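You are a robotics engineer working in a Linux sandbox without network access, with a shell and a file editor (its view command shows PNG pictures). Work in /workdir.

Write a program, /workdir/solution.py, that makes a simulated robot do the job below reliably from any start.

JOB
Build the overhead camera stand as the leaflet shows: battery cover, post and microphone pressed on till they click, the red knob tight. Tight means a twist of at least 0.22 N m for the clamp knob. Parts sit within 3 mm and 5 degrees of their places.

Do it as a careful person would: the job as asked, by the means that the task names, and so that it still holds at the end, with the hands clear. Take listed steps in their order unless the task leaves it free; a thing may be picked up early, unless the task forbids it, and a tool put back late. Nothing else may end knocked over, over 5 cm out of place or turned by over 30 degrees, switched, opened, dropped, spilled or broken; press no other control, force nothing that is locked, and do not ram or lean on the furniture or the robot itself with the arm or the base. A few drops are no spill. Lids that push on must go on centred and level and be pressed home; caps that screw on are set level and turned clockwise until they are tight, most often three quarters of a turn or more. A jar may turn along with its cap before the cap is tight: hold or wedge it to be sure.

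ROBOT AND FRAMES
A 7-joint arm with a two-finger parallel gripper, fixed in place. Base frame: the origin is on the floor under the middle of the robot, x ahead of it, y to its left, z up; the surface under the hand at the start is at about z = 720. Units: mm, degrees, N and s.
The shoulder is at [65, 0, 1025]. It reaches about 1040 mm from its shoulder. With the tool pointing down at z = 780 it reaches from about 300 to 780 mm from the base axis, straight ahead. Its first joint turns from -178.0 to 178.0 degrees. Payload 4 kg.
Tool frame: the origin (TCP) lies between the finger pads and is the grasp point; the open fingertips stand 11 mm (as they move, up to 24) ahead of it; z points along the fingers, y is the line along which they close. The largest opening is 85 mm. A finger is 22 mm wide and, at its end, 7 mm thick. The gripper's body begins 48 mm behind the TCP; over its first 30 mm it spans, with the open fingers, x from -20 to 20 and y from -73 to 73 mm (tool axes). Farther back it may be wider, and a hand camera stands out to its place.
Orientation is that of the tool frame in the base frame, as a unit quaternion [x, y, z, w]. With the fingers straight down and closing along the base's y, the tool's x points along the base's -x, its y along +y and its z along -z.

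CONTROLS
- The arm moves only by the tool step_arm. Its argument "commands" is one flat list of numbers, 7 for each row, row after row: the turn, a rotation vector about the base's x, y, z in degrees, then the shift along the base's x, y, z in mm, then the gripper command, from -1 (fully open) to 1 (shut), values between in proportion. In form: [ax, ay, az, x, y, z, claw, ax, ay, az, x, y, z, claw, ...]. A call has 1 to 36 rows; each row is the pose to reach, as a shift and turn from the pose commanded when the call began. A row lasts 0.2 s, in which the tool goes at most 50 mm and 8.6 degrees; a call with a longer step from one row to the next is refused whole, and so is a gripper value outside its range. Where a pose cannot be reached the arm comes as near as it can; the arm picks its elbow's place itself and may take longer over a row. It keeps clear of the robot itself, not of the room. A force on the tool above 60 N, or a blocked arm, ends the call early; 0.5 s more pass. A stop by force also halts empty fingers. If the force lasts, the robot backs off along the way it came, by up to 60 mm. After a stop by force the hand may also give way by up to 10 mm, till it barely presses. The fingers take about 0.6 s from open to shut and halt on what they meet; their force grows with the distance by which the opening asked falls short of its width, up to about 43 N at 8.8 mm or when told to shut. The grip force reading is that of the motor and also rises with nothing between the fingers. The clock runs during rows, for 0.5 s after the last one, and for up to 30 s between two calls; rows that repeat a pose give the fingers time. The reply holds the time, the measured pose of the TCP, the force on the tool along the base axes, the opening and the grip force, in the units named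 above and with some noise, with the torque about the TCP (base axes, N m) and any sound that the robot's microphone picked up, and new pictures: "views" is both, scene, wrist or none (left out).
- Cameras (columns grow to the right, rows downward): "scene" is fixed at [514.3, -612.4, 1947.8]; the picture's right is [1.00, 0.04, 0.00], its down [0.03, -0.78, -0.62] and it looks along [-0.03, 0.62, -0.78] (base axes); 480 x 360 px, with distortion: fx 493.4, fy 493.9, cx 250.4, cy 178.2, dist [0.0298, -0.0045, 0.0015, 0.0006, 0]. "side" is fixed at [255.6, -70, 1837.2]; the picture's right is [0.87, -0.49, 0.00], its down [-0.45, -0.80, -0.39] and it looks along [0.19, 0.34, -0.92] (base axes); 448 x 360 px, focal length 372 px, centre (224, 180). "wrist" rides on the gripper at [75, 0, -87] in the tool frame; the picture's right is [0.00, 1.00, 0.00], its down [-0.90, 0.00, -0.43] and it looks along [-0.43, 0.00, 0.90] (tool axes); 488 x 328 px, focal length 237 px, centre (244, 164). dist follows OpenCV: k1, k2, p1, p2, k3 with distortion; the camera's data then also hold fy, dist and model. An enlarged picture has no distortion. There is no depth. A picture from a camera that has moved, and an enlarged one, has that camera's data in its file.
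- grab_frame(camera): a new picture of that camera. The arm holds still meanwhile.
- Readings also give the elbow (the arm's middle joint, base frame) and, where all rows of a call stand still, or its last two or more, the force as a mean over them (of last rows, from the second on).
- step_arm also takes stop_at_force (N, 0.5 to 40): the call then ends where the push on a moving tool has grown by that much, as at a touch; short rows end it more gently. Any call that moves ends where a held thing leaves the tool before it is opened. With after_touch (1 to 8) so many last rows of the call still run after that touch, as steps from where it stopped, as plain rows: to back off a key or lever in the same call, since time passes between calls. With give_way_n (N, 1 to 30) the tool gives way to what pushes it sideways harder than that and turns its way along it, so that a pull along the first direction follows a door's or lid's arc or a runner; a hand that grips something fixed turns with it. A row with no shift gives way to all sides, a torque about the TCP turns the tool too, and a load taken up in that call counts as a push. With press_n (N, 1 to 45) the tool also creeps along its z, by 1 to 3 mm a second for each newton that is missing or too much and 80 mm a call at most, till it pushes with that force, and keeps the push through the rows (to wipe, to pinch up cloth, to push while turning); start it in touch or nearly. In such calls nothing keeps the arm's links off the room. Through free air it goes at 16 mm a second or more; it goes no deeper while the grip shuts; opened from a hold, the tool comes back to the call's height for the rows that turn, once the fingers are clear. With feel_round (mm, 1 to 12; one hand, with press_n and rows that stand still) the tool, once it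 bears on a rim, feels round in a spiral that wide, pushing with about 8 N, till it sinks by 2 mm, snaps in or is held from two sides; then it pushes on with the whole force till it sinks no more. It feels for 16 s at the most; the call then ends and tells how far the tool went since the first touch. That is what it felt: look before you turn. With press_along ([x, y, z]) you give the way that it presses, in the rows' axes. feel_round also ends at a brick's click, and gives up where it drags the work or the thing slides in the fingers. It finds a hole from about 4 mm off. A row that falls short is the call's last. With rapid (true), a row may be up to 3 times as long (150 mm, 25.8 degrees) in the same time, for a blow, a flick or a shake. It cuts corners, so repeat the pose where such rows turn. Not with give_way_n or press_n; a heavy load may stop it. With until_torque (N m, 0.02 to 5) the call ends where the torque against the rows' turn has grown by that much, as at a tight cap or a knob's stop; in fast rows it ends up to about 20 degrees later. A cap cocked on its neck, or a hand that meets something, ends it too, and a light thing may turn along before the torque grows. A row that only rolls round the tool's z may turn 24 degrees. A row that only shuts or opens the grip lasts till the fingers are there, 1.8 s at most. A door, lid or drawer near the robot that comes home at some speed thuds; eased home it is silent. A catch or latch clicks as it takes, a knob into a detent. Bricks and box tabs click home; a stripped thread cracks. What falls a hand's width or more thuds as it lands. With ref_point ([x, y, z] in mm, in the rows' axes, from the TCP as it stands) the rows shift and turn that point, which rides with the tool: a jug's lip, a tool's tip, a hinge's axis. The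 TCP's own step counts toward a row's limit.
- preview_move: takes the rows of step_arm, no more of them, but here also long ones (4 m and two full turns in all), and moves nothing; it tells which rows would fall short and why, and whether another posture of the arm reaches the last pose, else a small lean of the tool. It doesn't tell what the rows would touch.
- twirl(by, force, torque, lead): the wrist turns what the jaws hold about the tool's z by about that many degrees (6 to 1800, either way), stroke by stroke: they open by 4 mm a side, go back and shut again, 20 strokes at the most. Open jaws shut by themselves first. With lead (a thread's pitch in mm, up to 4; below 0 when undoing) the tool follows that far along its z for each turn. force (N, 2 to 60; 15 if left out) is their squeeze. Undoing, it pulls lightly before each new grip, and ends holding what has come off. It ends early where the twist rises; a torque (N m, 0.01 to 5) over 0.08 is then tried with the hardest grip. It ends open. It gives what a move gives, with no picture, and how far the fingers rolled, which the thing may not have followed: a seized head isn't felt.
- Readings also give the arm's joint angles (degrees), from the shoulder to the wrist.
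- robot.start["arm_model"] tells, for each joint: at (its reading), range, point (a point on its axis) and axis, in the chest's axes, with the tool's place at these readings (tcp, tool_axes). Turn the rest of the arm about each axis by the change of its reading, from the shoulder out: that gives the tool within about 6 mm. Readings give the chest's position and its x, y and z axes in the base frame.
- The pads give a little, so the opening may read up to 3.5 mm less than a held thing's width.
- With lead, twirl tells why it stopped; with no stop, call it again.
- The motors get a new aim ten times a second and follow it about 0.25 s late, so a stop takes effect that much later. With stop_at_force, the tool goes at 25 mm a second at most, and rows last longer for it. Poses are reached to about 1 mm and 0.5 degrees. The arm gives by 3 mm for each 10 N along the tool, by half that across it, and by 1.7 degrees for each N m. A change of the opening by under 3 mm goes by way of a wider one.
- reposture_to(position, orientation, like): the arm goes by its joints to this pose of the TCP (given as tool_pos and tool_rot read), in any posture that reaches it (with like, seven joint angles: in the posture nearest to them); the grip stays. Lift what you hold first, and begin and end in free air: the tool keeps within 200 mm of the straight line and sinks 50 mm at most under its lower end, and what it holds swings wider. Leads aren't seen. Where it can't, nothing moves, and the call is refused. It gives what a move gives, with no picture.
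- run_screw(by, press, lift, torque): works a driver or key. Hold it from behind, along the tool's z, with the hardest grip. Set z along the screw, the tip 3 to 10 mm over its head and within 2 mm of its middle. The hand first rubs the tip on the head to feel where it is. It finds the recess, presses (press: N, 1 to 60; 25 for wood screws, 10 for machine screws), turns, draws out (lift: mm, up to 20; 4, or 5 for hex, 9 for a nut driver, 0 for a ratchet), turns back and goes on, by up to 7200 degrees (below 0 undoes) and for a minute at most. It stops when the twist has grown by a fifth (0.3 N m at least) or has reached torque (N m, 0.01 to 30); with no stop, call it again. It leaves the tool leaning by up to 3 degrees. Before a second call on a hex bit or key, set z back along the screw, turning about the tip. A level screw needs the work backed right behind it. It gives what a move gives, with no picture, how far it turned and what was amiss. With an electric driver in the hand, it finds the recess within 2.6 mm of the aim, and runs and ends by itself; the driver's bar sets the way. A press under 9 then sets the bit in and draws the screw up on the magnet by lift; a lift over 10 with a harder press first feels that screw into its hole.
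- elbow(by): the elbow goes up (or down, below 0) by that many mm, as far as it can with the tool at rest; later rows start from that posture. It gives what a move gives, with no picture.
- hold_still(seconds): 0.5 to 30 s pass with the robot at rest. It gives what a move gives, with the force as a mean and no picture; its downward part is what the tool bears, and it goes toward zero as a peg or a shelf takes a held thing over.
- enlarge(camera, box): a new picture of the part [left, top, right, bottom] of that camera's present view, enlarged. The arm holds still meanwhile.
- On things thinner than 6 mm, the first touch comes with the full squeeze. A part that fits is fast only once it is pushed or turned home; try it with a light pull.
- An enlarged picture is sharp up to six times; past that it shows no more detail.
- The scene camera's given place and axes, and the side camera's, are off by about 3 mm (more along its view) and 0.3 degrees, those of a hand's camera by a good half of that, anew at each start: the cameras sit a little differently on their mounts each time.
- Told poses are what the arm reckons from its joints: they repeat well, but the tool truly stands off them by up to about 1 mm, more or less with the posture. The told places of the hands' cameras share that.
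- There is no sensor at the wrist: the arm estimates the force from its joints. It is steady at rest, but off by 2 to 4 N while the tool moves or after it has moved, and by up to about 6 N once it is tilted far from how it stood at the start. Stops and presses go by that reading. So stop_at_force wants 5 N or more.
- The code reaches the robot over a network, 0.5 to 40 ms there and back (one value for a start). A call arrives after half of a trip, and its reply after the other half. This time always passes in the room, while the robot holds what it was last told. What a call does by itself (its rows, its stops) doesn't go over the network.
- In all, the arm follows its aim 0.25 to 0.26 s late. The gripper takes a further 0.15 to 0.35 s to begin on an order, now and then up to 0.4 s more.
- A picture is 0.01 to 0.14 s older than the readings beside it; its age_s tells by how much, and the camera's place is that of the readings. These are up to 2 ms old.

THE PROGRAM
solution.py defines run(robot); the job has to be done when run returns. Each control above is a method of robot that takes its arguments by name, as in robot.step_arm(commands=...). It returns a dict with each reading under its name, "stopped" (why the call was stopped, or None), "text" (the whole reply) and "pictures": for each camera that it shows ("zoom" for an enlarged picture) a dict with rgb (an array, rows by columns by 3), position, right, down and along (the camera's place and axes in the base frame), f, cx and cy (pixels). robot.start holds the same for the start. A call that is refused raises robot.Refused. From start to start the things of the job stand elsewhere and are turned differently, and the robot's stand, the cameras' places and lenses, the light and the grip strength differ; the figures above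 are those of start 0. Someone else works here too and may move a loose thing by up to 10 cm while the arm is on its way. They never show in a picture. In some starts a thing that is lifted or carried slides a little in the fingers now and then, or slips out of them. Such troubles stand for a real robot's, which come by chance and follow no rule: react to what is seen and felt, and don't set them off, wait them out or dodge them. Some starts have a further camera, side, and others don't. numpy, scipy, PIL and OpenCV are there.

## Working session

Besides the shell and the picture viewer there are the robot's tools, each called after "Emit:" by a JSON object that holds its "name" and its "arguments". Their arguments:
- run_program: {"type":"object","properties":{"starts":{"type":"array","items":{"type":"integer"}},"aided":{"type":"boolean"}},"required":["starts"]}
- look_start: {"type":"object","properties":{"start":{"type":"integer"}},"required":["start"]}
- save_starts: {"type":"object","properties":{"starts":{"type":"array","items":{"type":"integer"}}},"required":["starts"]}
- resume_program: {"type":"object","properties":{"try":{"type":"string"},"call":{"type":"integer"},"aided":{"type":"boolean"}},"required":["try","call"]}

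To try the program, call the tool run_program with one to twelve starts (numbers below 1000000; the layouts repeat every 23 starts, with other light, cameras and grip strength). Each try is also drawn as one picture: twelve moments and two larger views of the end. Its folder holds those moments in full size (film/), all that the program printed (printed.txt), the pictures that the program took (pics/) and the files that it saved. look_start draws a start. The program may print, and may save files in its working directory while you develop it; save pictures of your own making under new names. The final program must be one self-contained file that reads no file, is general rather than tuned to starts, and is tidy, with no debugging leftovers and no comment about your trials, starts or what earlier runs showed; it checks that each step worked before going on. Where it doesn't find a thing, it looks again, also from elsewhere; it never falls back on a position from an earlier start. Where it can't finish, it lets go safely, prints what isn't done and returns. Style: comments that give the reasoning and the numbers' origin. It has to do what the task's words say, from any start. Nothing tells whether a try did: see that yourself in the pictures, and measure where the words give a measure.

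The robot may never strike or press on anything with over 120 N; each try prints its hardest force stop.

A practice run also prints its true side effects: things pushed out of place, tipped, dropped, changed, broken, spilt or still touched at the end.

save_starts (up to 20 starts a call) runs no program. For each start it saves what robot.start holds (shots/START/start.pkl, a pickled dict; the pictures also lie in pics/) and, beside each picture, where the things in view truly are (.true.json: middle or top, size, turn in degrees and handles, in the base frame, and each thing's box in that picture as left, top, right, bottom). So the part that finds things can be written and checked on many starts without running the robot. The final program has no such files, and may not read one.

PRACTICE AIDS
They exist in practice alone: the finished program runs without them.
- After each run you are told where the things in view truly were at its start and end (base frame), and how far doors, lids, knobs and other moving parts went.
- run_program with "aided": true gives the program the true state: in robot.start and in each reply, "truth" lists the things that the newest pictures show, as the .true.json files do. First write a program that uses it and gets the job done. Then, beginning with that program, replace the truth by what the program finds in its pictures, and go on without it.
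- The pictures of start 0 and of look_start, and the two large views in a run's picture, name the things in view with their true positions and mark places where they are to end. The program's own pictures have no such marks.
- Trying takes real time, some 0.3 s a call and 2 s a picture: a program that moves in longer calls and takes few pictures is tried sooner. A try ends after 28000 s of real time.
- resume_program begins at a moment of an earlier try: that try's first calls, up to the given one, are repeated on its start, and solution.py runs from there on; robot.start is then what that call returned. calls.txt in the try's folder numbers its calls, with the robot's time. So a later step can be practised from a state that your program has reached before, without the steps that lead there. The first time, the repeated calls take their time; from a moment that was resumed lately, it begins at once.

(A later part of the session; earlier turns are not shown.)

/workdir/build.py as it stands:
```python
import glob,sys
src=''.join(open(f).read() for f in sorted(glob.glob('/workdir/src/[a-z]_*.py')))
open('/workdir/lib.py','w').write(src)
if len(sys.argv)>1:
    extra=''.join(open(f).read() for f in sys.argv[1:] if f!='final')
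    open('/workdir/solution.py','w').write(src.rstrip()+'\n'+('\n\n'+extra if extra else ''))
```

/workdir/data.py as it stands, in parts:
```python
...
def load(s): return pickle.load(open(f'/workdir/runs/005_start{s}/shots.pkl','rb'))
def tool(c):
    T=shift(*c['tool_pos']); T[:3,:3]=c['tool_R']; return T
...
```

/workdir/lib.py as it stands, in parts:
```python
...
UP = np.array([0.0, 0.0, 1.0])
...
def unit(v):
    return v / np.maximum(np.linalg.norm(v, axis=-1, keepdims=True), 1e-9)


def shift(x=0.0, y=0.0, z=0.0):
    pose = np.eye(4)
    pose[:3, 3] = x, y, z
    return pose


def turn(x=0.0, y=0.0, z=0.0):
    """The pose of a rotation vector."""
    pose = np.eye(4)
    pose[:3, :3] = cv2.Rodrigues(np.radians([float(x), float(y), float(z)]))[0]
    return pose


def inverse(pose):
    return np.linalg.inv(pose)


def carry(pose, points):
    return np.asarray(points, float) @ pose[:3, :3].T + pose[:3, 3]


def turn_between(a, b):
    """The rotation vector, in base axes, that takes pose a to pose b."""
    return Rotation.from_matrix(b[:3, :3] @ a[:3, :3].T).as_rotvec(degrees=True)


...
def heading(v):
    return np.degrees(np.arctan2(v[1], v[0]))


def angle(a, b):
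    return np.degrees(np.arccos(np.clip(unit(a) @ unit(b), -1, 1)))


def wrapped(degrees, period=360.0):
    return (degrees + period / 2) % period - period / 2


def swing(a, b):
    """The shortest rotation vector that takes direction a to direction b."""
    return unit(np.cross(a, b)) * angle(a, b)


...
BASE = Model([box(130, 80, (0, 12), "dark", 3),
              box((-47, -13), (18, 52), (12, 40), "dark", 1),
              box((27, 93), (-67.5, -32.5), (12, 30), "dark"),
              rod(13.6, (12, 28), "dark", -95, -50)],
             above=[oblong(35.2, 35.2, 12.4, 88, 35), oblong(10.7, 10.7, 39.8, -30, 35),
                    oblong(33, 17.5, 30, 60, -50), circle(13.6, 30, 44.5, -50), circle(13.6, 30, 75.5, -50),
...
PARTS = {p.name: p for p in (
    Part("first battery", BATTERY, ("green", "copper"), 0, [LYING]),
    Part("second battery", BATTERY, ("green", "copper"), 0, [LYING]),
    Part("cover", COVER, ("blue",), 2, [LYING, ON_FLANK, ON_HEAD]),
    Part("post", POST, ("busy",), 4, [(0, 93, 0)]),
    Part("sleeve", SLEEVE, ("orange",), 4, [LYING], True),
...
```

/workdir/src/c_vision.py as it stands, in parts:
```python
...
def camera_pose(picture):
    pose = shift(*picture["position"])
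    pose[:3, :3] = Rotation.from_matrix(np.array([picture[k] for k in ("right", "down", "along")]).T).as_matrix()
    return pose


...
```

```bash
cd /workdir && cat data.py mont.py probe_lib.py && ls runs runs/005_start0 && cat solution.py | tail -80
```

```text
from lib import *
import pickle
from mont import mont
NAME={'green battery':'battery','battery cover':'cover','stand post':'post','spacer sleeve':'sleeve','camera boom':'boom','wide washer':'washer','clamp knob':'knob','brass counterweight':'weight','spot lamp':'lamp','small camera':'camera','pencil microphone':'mic','foam windscreen':'foam'}
MOD={n:globals()[n.upper()] for n in list(NAME.values())+['base','board']}
def load(s): return pickle.load(open(f'/workdir/runs/005_start{s}/shots.pkl','rb'))
def tool(c):
    T=shift(*c['tool_pos']); T[:3,:3]=c['tool_R']; return T
def true_pose(t,m):
    return shift(*t['centre'])@turn(z=t['yaw'])@shift(*-m.middle)
def board_pose(S):
    w=[c['thing'] for c in S if 'washer' in c['tag']][0]
    return shift(*w['centre'][:2],732)@turn(z=w['yaw'])@shift(-190,70)
def draw(v,items,scale=1,spacing=2,gamma=.7):
    im=(255*(v.rgb[...,::-1].clip(0,255)/255)**gamma).astype(np.uint8); im=cv2.resize(im,None,fx=scale,fy=scale,interpolation=cv2.INTER_CUBIC)
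    for m,p in items:
        P,_,_=v.edges(m,p,spacing)
        for u in (v.pixels(P)+.5)*scale-.5: cv2.circle(im,(int(round(u[0])),int(round(u[1]))),0 if scale<1.4 else 1,(0,255,0),-1)
    return im
import sys, cv2, numpy as np
def mont(files, out, cols=3, scale=1.0, label=True):
    ims=[cv2.imread(f) if isinstance(f,str) else f for f in files]
    ims=[cv2.resize(i,None,fx=scale,fy=scale,interpolation=cv2.INTER_CUBIC if scale>1 else cv2.INTER_AREA) for i in ims]
    h=max(i.shape[0] for i in ims); w=max(i.shape[1] for i in ims)
    rows=(len(ims)+cols-1)//cols
    M=np.zeros((rows*h,cols*w,3),np.uint8)
    for k,i in enumerate(ims):
        i=i.copy()
        if label and isinstance(files[k],str): cv2.putText(i,'/'.join(files[k].split('/')[-3::2])[:-4],(3,12),0,0.4,(0,255,255),1)
        M[k//cols*h:k//cols*h+i.shape[0],k%cols*w:k%cols*w+i.shape[1]]=i
    cv2.imwrite(out,M)
if __name__=='__main__':
    mont(sys.argv[4:],sys.argv[1],int(sys.argv[2]),float(sys.argv[3]))
import numpy as np, pickle, time
from scipy.spatial.transform import Rotation as Rot
def down(yaw, pitch=0):
    # tool x points to azimuth yaw
    c,s=np.cos(np.radians(yaw)),np.sin(np.radians(yaw))
    R=np.array([[c,s,0],[s,-c,0],[0,0,-1.]])
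    return R@Rot.from_euler('y',pitch,degrees=True).as_matrix()
class A:
    def __init__(s,robot):
        s.r=robot; s.last=robot.start; s.claw=-1; s.shots=[]
    @property
    def p(s): return np.array(s.last['tool_pos'])
    @property
    def R(s): return Rot.from_quat(s.last['tool_rot']).as_matrix()
    def go(s,p,R=None,v=40,**kw):
        R=s.R if R is None else R
        rv=Rot.from_matrix(R@s.R.T).as_rotvec(degrees=True); d=np.array(p)-s.p
        n=int(max(1,np.ceil(np.linalg.norm(d)/v),np.ceil(np.linalg.norm(rv)/8)))
        rows=[[*(rv*k/n),*(d*k/n),s.claw] for k in range(1,n+1)]
        t=time.time()
        s.last=s.r.step_arm(commands=[float(x) for r in rows for x in r],**kw)
        print('go',np.round(p,1),'err',np.round(s.p-p,1),np.round(Rot.from_matrix(s.R@R.T).as_rotvec(degrees=True),2),s.last['joint angles'],s.last['wrist_force'],s.last['stopped'],s.last['t'],round(time.time()-t,1))
    def shot(s,cam='wrist',at=None,size=None,tag=''):
        t=time.time()
        if at is None:
            r=s.r.grab_frame(camera=cam); pic=r['pictures'][cam]
        else:
            c=s.r.start['pictures'][cam]
            if cam=='wrist':
                pos=s.p+s.R@[75,0,-87.5]; M=np.array([[0,1,0],[-.9034,0,-.429],[-.429,0,.9034]])@s.R.T
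            else: pos=c['position']; M=np.array([c['right'],c['down'],c['along']])
            q=M@(np.array(at)-pos); u=c['cx']+c['f']*q[0]/q[2]; v=c['cy']+c['f']*q[1]/q[2]
            H,W=c['rgb'].shape[:2]
            h=min(max(size*c['f']/q[2],H/6),H)/2; w=h*W/H
            u=np.clip(u,w,W-w); v=np.clip(v,h,H-h)
            r=s.r.enlarge(camera=cam,box=[float(u-w),float(v-h),float(u+w),float(v+h)]); pic=r['pictures']['zoom']
        s.shots.append(dict(pic,tag=tag,cam=cam,tool_pos=s.p,tool_R=s.R,q=s.last['joint angles'],width=s.last['width'],truth=r.get('truth')))
        print('shot',len(s.shots),tag,round(time.time()-t,1))
        return r
    def save(s): pickle.dump(s.shots,open('shots.pkl','wb'))
runs:
002_start0
003_start7
004_start7
005_start0
005_start1
005_start2
005_start3
005_start4
005_start5
005_start6
005_start7

runs/005_start0:
calls.txt
film
film.png
pics
printed.txt
shots.pkl
solution.py
import numpy as np, pickle, time
from scipy.spatial.transform import Rotation as Rot
def down(yaw, pitch=0):
    # tool x points to azimuth yaw
    c,s=np.cos(np.radians(yaw)),np.sin(np.radians(yaw))
    R=np.array([[c,s,0],[s,-c,0],[0,0,-1.]])
    return R@Rot.from_euler('y',pitch,degrees=True).as_matrix()
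class A:
    def __init__(s,robot):
        s.r=robot; s.last=robot.start; s.claw=-1; s.shots=[]
    @property
    def p(s): return np.array(s.last['tool_pos'])
    @property
    def R(s): return Rot.from_quat(s.last['tool_rot']).as_matrix()
    def go(s,p,R=None,v=40,**kw):
        R=s.R if R is None else R
        rv=Rot.from_matrix(R@s.R.T).as_rotvec(degrees=True); d=np.array(p)-s.p
        n=int(max(1,np.ceil(np.linalg.norm(d)/v),np.ceil(np.linalg.norm(rv)/8)))
        rows=[[*(rv*k/n),*(d*k/n),s.claw] for k in range(1,n+1)]
        t=time.time()
        s.last=s.r.step_arm(commands=[float(x) for r in rows for x in r],**kw)
        print('go',np.round(p,1),'err',np.round(s.p-p,1),np.round(Rot.from_matrix(s.R@R.T).as_rotvec(degrees=True),2),s.last['joint angles'],s.last['wrist_force'],s.last['stopped'],s.last['t'],round(time.time()-t,1))
    def shot(s,cam='wrist',at=None,size=None,tag=''):
        t=time.time()
        if at is None:
            r=s.r.grab_frame(camera=cam); pic=r['pictures'][cam]
        else:
            c=s.r.start['pictures'][cam]
            if cam=='wrist':
                pos=s.p+s.R@[75,0,-87.5]; M=np.array([[0,1,0],[-.9034,0,-.429],[-.429,0,.9034]])@s.R.T
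            else: pos=c['position']; M=np.array([c['right'],c['down'],c['along']])
            q=M@(np.array(at)-pos); u=c['cx']+c['f']*q[0]/q[2]; v=c['cy']+c['f']*q[1]/q[2]
            H,W=c['rgb'].shape[:2]
            h=min(max(size*c['f']/q[2],H/6),H)/2; w=h*W/H
            u=np.clip(u,w,W-w); v=np.clip(v,h,H-h)
            r=s.r.enlarge(camera=cam,box=[float(u-w),float(v-h),float(u+w),float(v+h)]); pic=r['pictures']['zoom']
        s.shots.append(dict(pic,tag=tag,cam=cam,tool_pos=s.p,tool_R=s.R,q=s.last['joint angles'],width=s.last['width'],truth=r.get('truth')))
        print('shot',len(s.shots),tag,round(time.time()-t,1))
        return r
    def save(s): pickle.dump(s.shots,open('shots.pkl','wb'))
def run(robot):
    a=A(robot)
    T=robot.start['truth']
    w=[t for t in T if 'washer' in t['name']][0]
    yaw=w['yaw']; u=np.array([np.cos(np.radians(yaw)),np.sin(np.radians(yaw)),0]); v=np.cross([0,0,1],u)
    bc=np.array(w['centre'])-190*u+70*v; bc[2]=0
    def clamp(p,R):
        p=np.array(p,float)
        while np.linalg.norm(p-309.5*R[:,2]-[65,0,1025])>705: p[:2]=[65,0]+(p[:2]-[65,0])*.99
        return p
    def tile(box,tag):
        r=robot.enlarge(camera='wrist',box=box)
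        a.shots.append(dict(r['pictures']['zoom'],tag=tag,cam='wrist',tool_pos=a.p,tool_R=a.R,q=a.last['joint angles'],width=a.last['width'],truth=r.get('truth')))
    R=down(yaw+90,10)
    for k in (-360,-120,120,360):
        a.go(clamp(bc+k*u+[0,0,1090],R),R)
        a.shot(tag='survey')
        tile([0,0,305,205],'tile'); tile([183,0,488,205],'tile')
    a.shot('scene',tag='scene')
    T=a.shots[-1]['truth']+T; seen=set(); parts=[]
    for t in T:
        if 'size' in t and max(t['size'])<250 and tuple(t['centre']) not in seen: seen.add(tuple(t['centre'])); parts.append(t)
    parts.sort(key=lambda t:-np.dot(t['centre'],u))
    for t in parts:
        c=np.array(t['centre'])
        for s in (110,-110):
            p=c+s*u-20*v; p[2]=960 if c[2]<800 else 1000
            a.go(clamp(p,R),R); a.shot('wrist',c,max(t['size'])+50,t['name']); a.shots[-1]['thing']=t
    base=bc+55*v+[0,0,745]
    for y in (-100,-30,30,100):
        R=down(yaw+90+y)
        a.go(base+[0,0,140]-R[:,0]*20,R); a.shot('wrist',base,230,'base')
        if y in (-100,100,30):
            for f in ((-30,33,20),(62,-52,10),(-93,-52,10)):
                a.shot('wrist',base+f[0]*u+f[1]*v+[0,0,f[2]],80,'feature')
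    a.save()
```

```bash
cd /workdir && python3 -c "
import pickle,json,glob
for s in range(8):
    d=pickle.load(open(f'shots/{s}/start.pkl','rb'))
    print(s,d['chest position'],d['tool_pos'],d['joint angles'],list(d['pictures']))
print(d.keys()); print(d['arm_model'])
print(d['pictures']['scene'].keys())
print(open(glob.glob('shots/7/pics/*scene*.true.json')[0]).read()[:3500])
"
```

```text
0 [0.1, -0.1, 1024.8] [48.8, 456.3, 976.5] [89.8, 23.7, -2.1, 89.6, 0.9, 66.8, 88.0] ['scene', 'wrist', 'side']
1 [0.1, 0.1, 1024.8] [19.0, 452.3, 1080.2] [96.0, 19.6, 1.5, 76.2, -0.5, 84.2, 85.5] ['scene', 'wrist', 'side']
2 [0.0, 0.0, 1024.8] [273.1, 369.3, 1030.9] [57.6, 17.2, -3.0, 88.8, 0.9, 74.0, 119.2] ['scene', 'wrist', 'side']
3 [0.1, 0.0, 1024.6] [453.6, 70.6, 1068.4] [-33.8, 23.7, -64.9, 86.6, 21.5, 83.4, 148.2] ['scene', 'wrist', 'side']
4 [0.0, -0.1, 1024.8] [448.1, 101.5, 1079.7] [-30.7, 25.4, -69.1, 84.5, 23.5, 86.3, 142.0] ['scene', 'wrist', 'side']
5 [0.0, 0.1, 1024.8] [20.9, 459.5, 1030.3] [94.5, 21.8, -0.3, 82.2, 0.1, 76.1, 85.1] ['scene', 'wrist', 'side']
6 [-0.1, 0.2, 1024.7] [151.9, 452.7, 986.1] [76.1, 23.8, -3.3, 87.6, 1.4, 68.6, 100.4] ['scene', 'wrist', 'side']
7 [0.0, 0.0, 1025.0] [248.9, 386.4, 1037.7] [62.3, 17.5, -2.0, 87.1, 0.6, 75.4, 115.6] ['scene', 'wrist', 'side']
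dict_keys(['stopped', 'text', 't', 'tool_pos', 'tool_rot', 'wrist_force', 'moment', 'width', 'finger_force', 'joint angles', 'elbow', 'chest position', 'chest axes', 'pictures', 'arm_model'])
{'at': [62.3, 17.47, -1.99, 87.12, 0.59, 75.42, 115.64], 'range': [[-175.0, 175.0], [-126.0, 126.0], [-175.0, 175.0], [2.0, 145.0], [-175.0, 175.0], [-117.0, 117.0], [-175.0, 175.0]], 'point': [[60.0, 0.0, -128.4], [64.8, -2.5, 0.0], [99.8, 50.5, 200.7], [123.4, 109.2, 401.4], [205.0, 293.8, 349.0], [249.2, 386.3, 322.3], [248.9, 386.4, 154.9]], 'axis': [[0.0, 0.0, 1.0], [-0.8854, 0.4649, 0.0], [-0.1396, -0.2658, -0.9539], [-0.9003, 0.4352, 0.0105], [-0.4188, -0.8725, 0.2517], [-0.9015, 0.4329, 0.0004], [0.0004, -0.0002, 1.0]], 'slides': [False, False, False, False, False, False, False], 'tcp': [248.9, 386.4, 12.8], 'tool_axes': [[-1.0, 0.0002, 0.0004], [0.0002, 1.0, 0.0002], [-0.0004, 0.0002, -1.0]]}
dict_keys(['position', 'right', 'down', 'along', 'f', 'cx', 'cy', 'fy', 'dist', 'model', 'age_s', 'rgb'])
{"time_s": 0.0, "things": [{"name": "green battery", "centre": [177.0, 327.0, 745.0], "size": [26.0, 26.0, 50.0], "yaw": -98.0, "tilt": 0, "foot_top_z": [720.0, 770.0], "box": [132, 187, 147, 208]}, {"name": "green battery", "centre": [120.0, 387.0, 745.0], "size": [26.0, 26.0, 50.0], "yaw": 116.0, "tilt": 0, "foot_top_z": [720.0, 770.0], "box": [115, 167, 130, 188]}, {"name": "spacer sleeve", "centre": [203.0, 554.0, 778.0], "size": [31.0, 31.0, 92.0], "yaw": 116.0, "tilt": 0, "foot_top_z": [732.0, 824.0], "box": [161, 105, 180, 142]}, {"name": "camera boom", "centre": [341.0, 280.0, 751.0], "size": [234.0, 50.0, 38.0], "yaw": -45.0, "tilt": 0, "foot_top_z": [732.0, 770.0], "box": [174, 184, 250, 262]}, {"name": "wide washer", "centre": [487.0, 162.0, 741.0], "size": [32.0, 32.0,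 3.0], "yaw": -45.0, "tilt": 0, "foot_top_z": [740.0, 743.0], "box": [262, 263, 278, 278]}, {"name": "brass counterweight", "centre": [358.0, 150.0, 731.0], "size": [40.0, 40.0, 22.0], "yaw": -149.0, "tilt": 0, "foot_top_z": [720.0, 742.0], "box": [195, 262, 215, 284]}, {"name": "spot lamp", "centre": [750.0, 114.0, 736.0], "size": [38.0, 38.0, 32.0], "yaw": 60.0, "tilt": 0, "foot_top_z": [720.0, 752.0], "box": [395, 293, 418, 316]}, {"name": "small camera", "centre": [485.0, 72.0, 754.0], "size": [58.0, 42.0, 44.0], "yaw": 64.0, "tilt": 0, "foot_top_z": [732.0, 776.0], "box": [248, 285, 283, 326]}, {"name": "foam windscreen", "centre": [711.0, 228.0, 752.0], "size": [34.0, 34.0, 40.0], "yaw": 27.0, "tilt": 0, "foot_top_z": [732.0, 772.0], "box": [371, 239, 390, 261]}, {"name": "battery cover", "centre": [62.0, 497.0, 760.0], "size": [73.0, 42.0, 56.0], "yaw": 137.0, "tilt": 0, "foot_top_z": [732.0, 788.0], "box": [95, 121, 129, 159]}, {"name": "stand post", "centre": [53.0, 610.0, 801.0], "size": [32.0, 32.0, 163.0], "yaw": -136.0, "tilt": 0, "foot_top_z": [720.0, 883.0], "box": [107, 73, 130, 127]}, {"name": "clamp knob", "centre": [646.0, 280.0, 745.0], "size": [38.0, 38.0, 26.0], "yaw": -19.0, "tilt": 0, "foot_top_z": [732.0, 758.0], "box": [339, 219, 357, 237]}, {"name": "pencil microphone", "centre": [204.0, 643.0, 769.0], "size": [18.0, 18.0, 75.0], "yaw": -45.0, "tilt": 0, "foot_top_z": [732.0, 807.0], "box": [174, 93, 183, 115]}, {"name": "camera parts board", "centre": [402.0, 346.0, 740.0], "size": [780.0, 300.0, 40.0], "yaw": -45.0, "tilt": 0, "foot_top_z": [720.0, 760.0], "box": [114, 100, 419, 367]}, {"name": "camera stand base", "centre": [441.0, 385.0, 752.0], "size": [260.0, 160.0, 40.0], "yaw": -45.0, "tilt": 0, "foot_top_z": [732.0, 772.0], "box": [198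, 146, 321, 242]}]}
```

```bash
cd /workdir && cat > src/e_arm.py <<'EOF'
# --------------------------------------------------------------------- arm

SHOULDER = np.array([65.0, 0.0, 1025.0])
UPPER_ARM, FOREARM, WRIST_TO_TOOL = 421.0, 314.0, 309.5  # between the joints of arm_model
FULL_OPENING = 85.0


def hand_pose(position, yaw, pointing=-UP):
    """A tool pose: straight down with the camera on the side `yaw`, then swung to `pointing`."""
    return shift(*position) @ turn(*swing(-UP, pointing)) @ turn(z=yaw) @ turn(x=180)


def posture(tool):
    """With the elbow up: the distance from shoulder to wrist, the wrist's bend
    (joint 6) and its roll (joint 7, zero with the camera on the far side)."""
    out = tool[:3, 3] - WRIST_TO_TOOL * tool[:3, 2] - SHOULDER
    stretch = np.linalg.norm(out)
    along = min((UPPER_ARM ** 2 - FOREARM ** 2 + stretch ** 2) / (2 * stretch), UPPER_ARM)
    elbow = along * unit(out) + np.sqrt(UPPER_ARM ** 2 - along ** 2) * unit(UP - unit(out)[2] * unit(out))
    forearm = (out - elbow) @ tool[:3, :3]
    return stretch, angle(forearm, UP), heading(forearm)


def in_reach(tool):
    """A little inside the joints' ranges: 735 mm stretched out, 117 and 175 degrees."""
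    stretch, bend, roll = posture(tool)
    return 275 < stretch < 722 and bend < 110 and abs(roll) < 150


def between(a, b, shares):
    """Poses on the straight way from a to b. The hand rolls the way round that
    doesn't pass the end of the last joint, where the camera faces the shoulder."""
    def bearing(position, pointing):
        return heading(position - WRIST_TO_TOOL * pointing - SHOULDER)

    ends = []
    for pose in (a, b):
        lean = swing(-UP, pose[:3, 2])
        yaw = heading((turn(*-lean) @ pose)[:3, 0])
        ends.append(np.r_[pose[:3, 3], lean, wrapped(yaw - bearing(pose[:3, 3], pose[:3, 2]))])
    for share in shares:
        mix = ends[0] + share * (ends[1] - ends[0])
        pointing = -turn(*mix[3:6])[:3, 2]
        yield hand_pose(mix[:3], mix[6] + bearing(mix[:3], pointing), pointing)


def stepped(a, b, stride, twist):
    """The way from a to b in equal steps of at most `stride` mm and `twist` degrees."""
    way = list(between(a, b, np.linspace(0, 1, 9)))
    fastest = 8 * max(np.linalg.norm(turn_between(p, q)) for p, q in zip(way, way[1:]))
    count = int(max(np.linalg.norm((b - a)[:3, 3]) / stride, fastest / twist)) + 1
    return list(between(a, b, np.arange(1, count + 1) / count))


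class Arm:
    """Moves the robot and keeps its newest readings."""

    def __init__(self, robot):
        self.robot, self.reading = robot, robot.start
        self.opening = FULL_OPENING

    @property
    def pose(self):
        pose = shift(*self.reading["tool_pos"])
        pose[:3, :3] = Rotation.from_quat(self.reading["tool_rot"]).as_matrix()
        return pose

    @property
    def width(self):
        return self.reading["width"]

    def play(self, poses, **options):
        """One row for each pose. Gives why it was stopped, or None."""
        claw = 1 - 2 * self.opening / FULL_OPENING
        for first in range(0, len(poses), 36):
            start = self.pose
            rows = [[*turn_between(start, p), *(p - start)[:3, 3], claw] for p in poses[first:first + 36]]
            self.reading = self.robot.step_arm(commands=np.round(rows, 4).ravel().tolist(), **options)
            if self.reading["stopped"]:
                break
        return self.reading["stopped"]

    def go(self, *poses, stride=45.0, **options):
        way = [self.pose, *poses]
        return self.play([p for a, b in zip(way, way[1:]) for p in stepped(a, b, stride, 7.8)], **options)

    def grip(self, opening):
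        self.opening = float(np.clip(opening, 0, FULL_OPENING))
        return self.play([self.pose] * 2)


EOF
mkdir -p dev && cat > dev/common.py <<'EOF'
import pickle, time
NAME={'green battery':'battery','battery cover':'cover','stand post':'post','spacer sleeve':'sleeve','camera boom':'boom','wide washer':'washer','clamp knob':'knob','brass counterweight':'weight','spot lamp':'lamp','small camera':'camera','pencil microphone':'mic','foam windscreen':'foam','camera stand base':'base'}
class Tap:
    def __init__(s,robot):
        s.r=robot; s.start=robot.start; s.Refused=robot.Refused; s.f=open('log.txt','w'); s.n=0; s.shots=[]; s.last=robot.start; s.tag=''
    def log(s,*a):
        print(*a,file=s.f); s.f.flush()
    def __getattr__(s,name):
        def call(**kw):
            r=getattr(s.r,name)(**kw); s.n+=1
            k={a:b for a,b in kw.items() if a!='commands'}
            if 'tool_pos' in r:
                s.last=r
                extra={a:b for a,b in r.items() if a not in ('t','tool_pos','tool_rot','wrist_force','moment','width','finger_force','joint angles','elbow','stopped','text','pictures','chest position','chest axes','truth')}
                s.log(' ',s.n,name,len(kw.get('commands',[]))//7,k or '','t',r['t'],r['tool_pos'],'F',r['wrist_force'],'M',r['moment'],'w',r['width'],r['finger_force'],r['stopped'] or '',extra or '')
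            for p in r.get('pictures',{}).values():
                s.shots.append(dict(p,tag=s.tag,n=s.n,cam=kw.get('camera'),tool_pos=s.last['tool_pos'],tool_R=Rotation.from_quat(s.last['tool_rot']).as_matrix(),width=s.last['width'],truth=r.get('truth')))
            return r
        return call
    def save(s): pickle.dump(s.shots,open('shots.pkl','wb'))
EOF
cat > dev/phys1.py <<'EOF'
def zoom(arm,at,size):
    c=arm.robot.start['pictures']['wrist']
    T0=shift(*arm.robot.start['tool_pos']); T0[:3,:3]=Rotation.from_quat(arm.robot.start['tool_rot']).as_matrix()
    cam=arm.pose@inverse(T0)@camera_pose(c)
    q=carry(inverse(cam),at); u=c['cx']+c['f']*q[0]/q[2]; v=c['cy']+c['f']*q[1]/q[2]
    H,W=c['rgb'].shape[:2]
    h=min(max(size*c['f']/q[2],H/6),H)/2; w=h*W/H
    u=np.clip(u,w,W-w); v=np.clip(v,h,H-h)
    return arm.robot.enlarge(camera='wrist',box=[float(u-w),float(v-h),float(u+w),float(v+h)])
def run(robot):
    robot=Tap(robot)
    try: main(robot)
    finally: robot.save()
def main(robot):
    arm=Arm(robot); log=robot.log
    T={}
    for t in robot.start['truth']:
        if t['name'] in NAME: T.setdefault(NAME[t['name']],[]).append(t)
    def tp(t,m): return shift(*t['centre'])@turn(z=t['yaw'])@shift(*-m.middle)
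    base=tp(T['base'][0],BASE)
    def fine(p):
        for k in range(3):
            arm.go(p); log('   err',np.round((arm.pose-p)[:3,3],2),np.round(turn_between(p,arm.pose),2),arm.reading['joint angles'],np.round(posture(arm.pose)))
            if np.linalg.norm((arm.pose-p)[:3,3])<0.25 and k: break
    steps=[('battery',(44.5,-50,12),50,25,26),('battery',(75.5,-50,12),50,25,26),('cover',(60,-50,12),56,28,42),('post',(-30,35,14),163,45,20),('sleeve',(-30,35,48),92,24,31),
      ('boom',(-30,35,140),22,19,35),('washer',(-30,35,162),3,4,32),('knob',(-30,35,165),26,13,38),('weight',(-98,35,150),22,16,40),('lamp',(27,35,138),32,17,38),('camera',(88,35,134),44,19,42),('mic',(-95,-50,14),75,25,18),('foam',(-95,-50,60),40,28,34)]
    for name,at,top,depth,width in steps:
        log('=====',name); robot.tag=name
        m=globals()[name.upper()]; t=T[name].pop(0); src=tp(t,m); dst=base@shift(*at)
        sides=PARTS.get(name,PARTS['first battery']).sides
        g=hand_pose([0,0,top-depth+23.5],0)
        if name in('mic','foam'): ends=[dst@turn(z=-90)@g,dst@turn(z=180)@g,dst@turn(z=-135)@g]
        else: ends=[dst@g,dst@turn(z=180)@g]
        end=min(ends,key=lambda p:abs(posture(p)[2])); g=inverse(dst)@end
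        n=sides or 24
        pick=min((src@turn(z=360*k/n)@g for k in range(n)),key=lambda p:abs(posture(p)[2]-0.5*posture(end)[2]))
        held=inverse(g)
        def hi(p,z=1080): q=p.copy(); q[2,3]=z; return q
        arm.opening=width+24
        arm.go(hi(arm.pose,1000),hi(pick,1000),shift(z=depth+20)@pick)
        r=zoom(arm,carry(src,m.middle),m.radius*2+30)
        fine(pick); arm.grip(0 if name!='foam' else 24); arm.play([arm.pose]*3)
        arm.go(shift(z=30)@pick,stride=15); arm.go(hi(pick))
        robot.tag=name+'_held'; zoom(arm,carry(arm.pose@held,m.middle),m.radius*2+30)
        entry={'battery':30,'cover':62,'post':40,'sleeve':177,'boom':177,'washer':177,'knob':177,'weight':178,'lamp':150,'camera':156,'mic':28,'foam':89}[name]-at[2]
        pre=shift(z=entry+8)@end
        arm.go(hi(end),shift(z=15)@pre@shift(-40))
        robot.tag=name+'_aim'; zoom(arm,carry(dst,[0,0,entry+15]),150)
        fine(pre)
        robot.tag=name+'_pre'; zoom(arm,carry(dst,[0,0,entry+15]),110)
        arm.go(shift(z=-6)@end,stride=3,stop_at_force=7)
        log('  touch: above seat',round((arm.pose-end)[2,3],1),arm.reading['text'][-300:])
        if (arm.pose-end)[2,3]>5 and name!='knob':
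            arm.play([arm.pose]*8,press_n=12,feel_round=4)
            log('  feel: above seat',np.round((arm.pose-end)[:3,3],1),arm.reading['text'])
        if name in('cover','post','mic','foam'):
            for F in ((15,25,35) if name!='foam' else (6,)):
                arm.play([arm.pose]*8,press_n=F)
                log('  press',F,np.round((arm.pose-end)[:3,3],1))
        if name=='knob':
            for k in range(3):
                arm.reading=robot.twirl(by=1800,force=25,torque=0.35,lead=1.25)
                log('  twirl',np.round((arm.pose-end)[:3,3],1),arm.reading['text'])
                if arm.reading['stopped']: break
        robot.tag=name+'_in'; zoom(arm,carry(dst,m.middle),m.radius*2+30)
        arm.grip(width+20)
        arm.go(shift(z=60)@arm.pose)
        robot.tag=name+'_after'; r=zoom(arm,carry(dst,m.middle),m.radius*2+30)
        for t in r['truth']:
            if NAME.get(t['name']) in (name,'base'): log('  TRUTH',t['name'],np.round(carry(inverse(base),t['centre']),1),t['yaw'],t['tilt'],np.array(t['foot_top_z'])-732)
    arm.go(hi(arm.pose))
EOF
python3 build.py dev/common.py dev/phys1.py && python3 -c "import solution"
```

```text
(no output)
```

Emit:
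{"name": "run_program", "arguments": {"starts": [7,4], "aided": true}}

```text
start 7: the program ran to its end; ended at 575 s after 292 calls; force stops 0; side effects: none; picture: runs/006_start7/film.png
truly, at the start (base frame, mm): green battery middle [177.0, 327.0, 745.0], turned -98.0 degrees; green battery middle [120.0, 387.0, 745.0], turned 116.0 degrees; spacer sleeve middle [203.0, 554.0, 778.0], turned 116.0 degrees; camera boom middle [341.0, 280.0, 751.0], turned -45.0 degrees; wide washer middle [487.0, 162.0, 741.0], turned -45.0 degrees; brass counterweight middle [358.0, 150.0, 731.0], turned -149.0 degrees; spot lamp middle [750.0, 114.0, 736.0], turned 60.0 degrees; small camera middle [485.0, 72.0, 754.0], turned 64.0 degrees; foam windscreen middle [711.0, 228.0, 752.0], turned 27.0 degrees; battery cover middle [62.0, 497.0, 760.0], turned 137.0 degrees; stand post middle [53.0, 610.0, 801.0], turned -136.0 degrees; clamp knob middle [646.0, 280.0, 745.0], turned -19.0 degrees; pencil microphone middle [204.0, 643.0, 769.0], turned -45.0 degrees; camera parts board middle [402.0, 346.0, 740.0], turned -45.0 degrees; camera stand base middle [441.0, 385.0, 752.0], turned -45.0 degrees
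truly, at the end (base frame, mm): green battery middle [438.0, 318.0, 769.0], turned -169.0 degrees; green battery middle [477.0, 281.0, 773.0], turned 45.0 degrees; spacer sleeve middle [445.0, 431.0, 826.0], turned 135.0 degrees; camera boom middle [469.0, 408.0, 891.0], turned -46.0 degrees; wide washer middle [446.0, 432.0, 895.0], turned -12.0 degrees; brass counterweight middle [399.0, 480.0, 893.0], turned -77.0 degrees; spot lamp middle [486.0, 390.0, 896.0], turned 49.0 degrees; small camera middle [528.0, 347.0, 888.0], turned 135.0 degrees; foam windscreen middle [171.0, 476.0, 748.0], turned -140.0 degrees; battery cover middle [449.0, 315.0, 801.0], turned -45.0 degrees; stand post middle [445.0, 431.0, 826.0], turned -134.0 degrees; clamp knob middle [445.0, 431.0, 910.0], turned 17.0 degrees; pencil microphone middle [339.0, 418.0, 782.0], turned -32.0 degrees; camera stand base middle [442.0, 386.0, 752.0], turned -45.0 degrees; camera parts board middle [402.0, 346.0, 740.0], turned -45.0 degrees; camera stand leaflet middle [660.0, 562.0, 853.0], turned -61.0 degrees
truly, parts that move: door lever turns from 0 (shut) to 40 (open) degrees: -0 at the start, -0 to -0 on the way, -0 at the end

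start 4: the program ran to its end; ended at 602 s after 291 calls; force stops 0; side effects: none; picture: runs/006_start4/film.png
truly, at the start (base frame, mm): green battery middle [136.0, 491.0, 745.0], turned -40.0 degrees; green battery middle [421.0, 432.0, 757.0], turned 124.0 degrees; spacer sleeve middle [355.0, 349.0, 778.0], turned -149.0 degrees; camera boom middle [431.0, 128.0, 751.0], turned 129.0 degrees; wide washer middle [558.0, 21.0, 741.0], turned -45.0 degrees; brass counterweight middle [624.0, -105.0, 743.0], turned 68.0 degrees; spot lamp middle [627.0, 33.0, 748.0], turned 56.0 degrees; small camera middle [738.0, -10.0, 754.0], turned -36.0 degrees; foam windscreen middle [766.0, 122.0, 752.0], turned 22.0 degrees; battery cover middle [322.0, 448.0, 760.0], turned 154.0 degrees; stand post middle [275.0, 240.0, 813.0], turned -58.0 degrees; clamp knob middle [786.0, -78.0, 733.0], turned -82.0 degrees; pencil microphone middle [275.0, 501.0, 769.0], turned -45.0 degrees; camera parts board middle [473.0, 204.0, 740.0], turned -45.0 degrees; camera stand base middle [512.0, 243.0, 752.0], turned -45.0 degrees
truly, at the end (base frame, mm): green battery middle [508.0, 178.0, 769.0], turned -148.0 degrees; green battery middle [540.0, 147.0, 775.0], turned 44.0 degrees; spacer sleeve middle [356.0, 351.0, 778.0], turned -149.0 degrees; camera boom middle [541.0, 269.0, 798.0], turned -42.0 degrees; wide washer middle [516.0, 290.0, 895.0], turned -57.0 degrees; brass counterweight middle [615.0, 346.0, 731.0], turned -172.0 degrees; spot lamp middle [625.0, 290.0, 739.0], turned 44.0 degrees; small camera middle [607.0, 215.0, 800.0], turned -42.0 degrees; foam windscreen middle [337.0, 284.0, 748.0], turned -112.0 degrees; battery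 cover middle [518.0, 175.0, 801.0], turned 132.0 degrees; stand post middle [515.0, 291.0, 826.0], turned -132.0 degrees; clamp knob middle [515.0, 291.0, 910.0], turned -107.0 degrees; pencil microphone middle [446.0, 247.0, 761.0], turned 2.0 degrees; camera stand base middle [511.0, 245.0, 752.0], turned -45.0 degrees; camera parts board middle [473.0, 205.0, 740.0], turned -45.0 degrees; camera stand leaflet middle [678.0, 479.0, 853.0], turned -48.0 degrees
```

```bash
cd /workdir && head -60 runs/006_start7/log.txt | cut -c1-700
```

```text
===== battery
  1 step_arm 27  t 6.0 [176.6, 326.0, 813.4] F [-1.1, 0.0, -0.5] M [0.22, -0.18, 0.09] w 50.6 0.1  {"joints allow a turn about the tool's z of": [200.0, -290.0]}
  3 step_arm 1  t 6.7 [177.8, 327.8, 768.2] F [-0.3, 0.0, 1.0] M [0.13, -0.08, 0.19] w 50.6 0.1  {"joints allow a turn about the tool's z of": [200.0, -290.0]}
   err [ 0.8  0.8 -0.3] [0.22 0.04 0.01] [75.8, 34.4, 7.9, 125.4, -13.0, 20.9, -35.1] [350.  20. -49.]
  4 step_arm 1  t 7.5 [176.8, 327.7, 769.4] F [-0.4, 0.4, 0.7] M [-0.01, -0.02, -0.03] w 50.6 0.1  {"joints allow a turn about the tool's z of": [200.0, -290.0]}
   err [-0.2  0.7  0.9] [0.45 0.09 0.01] [75.9, 34.1, 7.9, 125.6, -13.1, 20.7, -35.1] [348.  20. -48.]
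  5 step_arm 1  t 8.2 [176.7, 326.8, 768.4] F [0.9, 0.5, 0.0] M [-0.06, 0.21, 0.09] w 50.6 0.0  {"joints allow a turn about the tool's z of": [200.0, -290.0]}
   err [-0.3 -0.2 -0.1] [-0.13  0.09  0.01] [76.3, 34.3, 8.3, 125.4, -12.9, 21.2, -35.4] [350.  20. -49.]
  6 step_arm 2  t 9.7 [177.0, 326.6, 767.3] F [1.1, 0.1, -0.4] M [0.03, 0.23, 0.01] w 25.6 42.1  {'mean force': [1.03, 0.11, -0.25], "joints allow a turn about the tool's z of": [200.0, -290.0]}
  7 step_arm 3  t 10.9 [177.0, 326.6, 767.3] F [1.1, 0.0, -0.4] M [0.02, 0.24, 0.02] w 25.6 41.4  {'mean force': [1.16, -0.05, -0.43], "joints allow a turn about the tool's z of": [200.0, -290.0]}
  8 step_arm 3  t 12.0 [177.2, 327.2, 799.3] F [-0.3, -0.5, -1.6] M [0.27, 0.01, -0.06] w 25.6 41.9  {"joints allow a turn about the tool's z of": [200.0, -290.0]}
  9 step_arm 7  t 13.9 [176.1, 326.0, 1080.0] F [-0.1, -1.3, -2.7] M [0.32, 0.03, 0.11] w 25.6 42.3  {"joints allow a turn about the tool's z of": [130.0, -220.0]}
  11 step_arm 16  t 17.7 [409.7, 347.1, 833.3] F [-0.4, -0.5, -0.6] M [0.29, -0.01, -0.02] w 25.6 42.0  {"joints allow a turn about the tool's z of": [130.0, -310.0]}
  13 step_arm 1  t 18.6 [436.7, 318.0, 818.3] F [-1.2, 0.1, -1.2] M [-0.02, -0.17, 0.14] w 25.6 41.9  {"joints allow a turn about the tool's z of": [140.0, -310.0]}
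   err [-0.41 -0.18 -0.2 ] [ 0.06 -0.15 -0.18] [57.6, 41.7, 27.9, 95.7, -24.4, 48.6, -64.4] [499.  45. -86.]
  14 step_arm 1  t 19.4 [436.6, 318.0, 818.8] F [-0.8, 0.5, -1.3] M [-0.07, -0.09, 0.18] w 25.6 41.7  {"joints allow a turn about the tool's z of": [140.0, -310.0]}
   err [-0.51 -0.18  0.3 ] [-0.04 -0.11  0.33] [57.5, 41.6, 27.8, 95.7, -24.3, 48.7, -64.1] [500.  45. -85.]
  15 step_arm 1  t 20.1 [437.9, 319.0, 818.7] F [-0.4, -0.9, -1.2] M [0.07, -0.07, 0.18] w 25.6 42.0  {"joints allow a turn about the tool's z of": [140.0, -310.0]}
   err [0.79 0.82 0.2 ] [ 0.03  0.36 -0.18] [57.2, 42.0, 27.8, 94.9, -24.5, 49.7, -64.4] [503.  46. -85.]
  17 step_arm 11 {'stop_at_force': 7} t 23.1 [436.9, 318.0, 791.4] F [-0.8, 0.0, 0.2] M [0.01, -0.08, 0.19] w 25.6 41.8 stopped in row 11: the force on the tool changed by as much as was asked; the commanded pose now lies on the row's line, as far along as the tool got {"joints allow a turn about the tool's z of": [140.0, -310.0], 'stopped in row 11': "the force on the tool changed by as much as was asked; the commanded pose now lies on the row's line, as far along as the tool got"}
  touch: above seat -1.1 allow a turn about the tool's z of: [140.0, -310.0]
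chest position: [0.0, 0.0, 1025.0]
chest axes: [[1.0, 0.0, 0.0], [0.0, 1.0, 0.0], [0.0, 0.0, 1.0]]
stopped in row 11: the force on the tool changed by as much as was asked; the commanded pose now lies on the row's line, as far along as the tool got
  19 step_arm 2  t 24.6 [436.9, 318.0, 791.5] F [-0.4, 0.2, 0.0] M [0.04, -0.08, 0.17] w 46.4 0.0  {'mean force': [-0.5, 0.27, 0.18], "joints allow a turn about the tool's z of": [140.0, -310.0]}
  20 step_arm 2  t 25.7 [437.2, 318.4, 852.4] F [0.0, 0.2, -1.8] M [-0.02, 0.02, -0.04] w 46.4 0.1  {"joints allow a turn about the tool's z of": [140.0, -310.0]}
  TRUTH green battery [ 44.5 -50.2  37. ] -165.0 0 [12. 62.]
  TRUTH green battery [-228.4 -225.6   13. ] 116.0 0 [-12.  38.]
  TRUTH camera stand base [-0.  0. 20.] -45.0 0 [ 0. 40.]
===== battery
  22 step_arm 21  t 30.5 [120.0, 386.6, 812.0] F [-1.2, -1.0, 0.7] M [0.22, -0.19, 0.24] w 50.6 0.1  {"joints allow a turn about the tool's z of": [80.0, -280.0]}
  24 step_arm 1  t 31.3 [119.4, 386.5, 769.5] F [-1.6, -1.1, 0.2] M [0.39, -0.14, 0.11] w 50.6 0.0  {"joints allow a turn about the tool's z of": [200.0, -280.0]}
   err [-0.6 -0.5  1. ] [ 0.08 -0.21  0.22] [83.5, 36.8, 3.3, 117.1, -4.0, 26.1, -36.2] [393.  26. -41.]
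  25 step_arm 1  t 32.0 [120.6, 387.6, 768.1] F [-0.6, -0.2, -0.7] M [0.18, -0.01, 0.14] w 50.9 0.1  {"joints allow a turn about the tool's z of": [200.0, -280.0]}
   err [ 0.6  0.6 -0.4] [ 0.03  0.25 -0.29] [82.6, 37.1, 2.7, 116.9, -4.4, 26.1, -35.8] [395.  26. -40.]
  26 step_arm 1  t 32.7 [120.5, 387.4, 767.9] F [0.0, -0.6, -0.9] M [0.28, 0.08, 0.12] w 50.6 0.0  {"joints allow a turn about the tool's z of": [200.0, -280.0]}
   err [ 0.5  0.4 -0.6] [ 0.08 -0.21  0.22] [83.4, 37.1, 3.2, 117.0, -4.0, 25.9, -36.0] [394.  26. -41.]
  27 step_arm 2  t 34.3 [120.1, 387.4, 768.1] F [0.1, -0.7, 0.1] M [0.34, 0.11, 0.05] w 25.6 41.8  {'mean force': [0.17, -0.77, -0.12], "joints allow a turn about the tool's z of": [200.0, -280.0]}
  28 step_arm 3  t 35.4 [120.1, 387.4, 768.1] F [0.1, -0.6, 0.0] M [0.32, 0.11, 0.05] w 25.6 41.9  {'mean force': [0.06, -0.65, 0.05], "joints allow a turn about the tool's z of": [200.0, -280.0]}
  29 step_arm 3  t 36.5 [119.9, 386.9, 799.5] F [-1.7, -1.1, -2.4] M [0.08, -0.13, -0.12] w 25.6 42.0  {"joints allow a turn about the tool's z of": [200.0, -280.0]}
  30 step_arm 7  t 38.7 [119.1, 386.8, 1080.0] F [-1.5, 0.2, -0.4] M [0.16, -0.11, -0.05] w 25.6 42.1  {"joints allow a turn about the tool's z of": [10.0, -220.0]}
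  32 step_arm 18  t 42.8 [430.6, 325.5, 839.5] F [-3.6, -0.6, 14.1] M [0.13, 0.21, 0.09] w 25.6 41.1  {"joints allow a turn about the tool's z of": [140.0, -310.0]}
  34 step_arm 2  t 43.8 [461.0, 293.7, 811.0] F [0.5, -2.3, 0.4] M [0.35, -0.15, 0.07] w 25.6 41.9  {"joints allow a turn about the tool's z of": [140.0, -310.0]}
   err [ 1.97 -2.56 -7.5 ] [-0.17  0.19 -0.28] [52.1, 42.6, 25.7, 94.7, -23.1, 48.2, -62.0] [504.  45. -82.]
  35 step_arm 1  t 44.6 [460.0, 295.0, 818.4] F [3.2, -4.2, -2.9] M [0.33, -0.13, 0.06] w 25.6 41.8  {"joints allow a turn about the tool's z of": [140.0, -310.0]}
   err [ 0.97 -1.26 -0.1 ] [-0.03 -0.36 -0.03] [52.7, 41.7, 26.1, 95.0, -22.6, 48.4, -62.3] [502.  45. -82.]
  36 step_arm 1  t 45.3 [459.5, 295.7, 819.9] F [3.2, -4.4, -0.7] M [0.22, -0.19, 0.02] w 25.6 41.8  {"joints allow a turn about the tool's z of": [140.0, -310.0]}
   err [ 0.47 -0.56  1.4 ] [-0.07 -0.47 -0.03] [52.9, 41.5, 26.1, 95.0, -22.6, 48.4, -62.5] [502.  45. -82.]
  38 step_arm 12 {'stop_at_force': 7} t 46.5 [460.3, 295.7, 818.9] F [1.2, -1.9, -0.5] M [0.26, 0.01, 0.02] w 25.6 42.1 stopped in row 3: the force on the tool changed by as much as was asked; the commanded pose now lies on the row's line, as far along as the tool got {"joints allow a turn about the tool's z of": [140.0, -310.0], 'stopped in row 3': "the force on the tool changed by as much as was asked; the commanded pose now lies on the row's line, as far along as the tool got"}
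  touch: above seat 26.4  allow a turn about the tool's z of: [140.0, -310.0]
chest position: [0.0, 0.0, 1025.0]
chest axes: [[1.0, 0.0, 0.0], [0.0, 1.0, 0.0], [0.0, 0.0, 1.0]]
stopped in row 3: the force on the tool changed by as much as was asked; the commanded pose now lies on the row's line, as far along as the tool got
  39 step_arm 8 {'press_n': 12, 'feel_round': 4} t 53.8 [466.3, 288.5, 795.2] F [-0.3, -1.0, 1.7] M [0.08, -0.13, 0.21] w 25.6 41.2 stopped in row 8: it sank and bears again, or is held from two sides; the commanded pose is now the measured one {'mean force': [1.93, -3.21, 6.12], "joints allow a turn about the tool's z of": [140.0, -300.0], 'the tool went since the first touch': [3.1, -6.1, -6.6], 'stopped in row 8': 'it sank and bears again, or is held from two sides; the commanded pose is now the measured one'}
  feel: above seat [ 7.3 -7.8  2.7] t: 53.8
tool_pos: [466.3, 288.5, 795.2]
tool_rot: [0.923, -0.384, 0.004, -0.004]
wrist_force: [-0.3, -1.0, 1.7]
mean force: [1.93, -3.21, 6.12]
moment: [0.08, -0.13, 0.21]
```

View /workdir/runs/006_start7/film.png

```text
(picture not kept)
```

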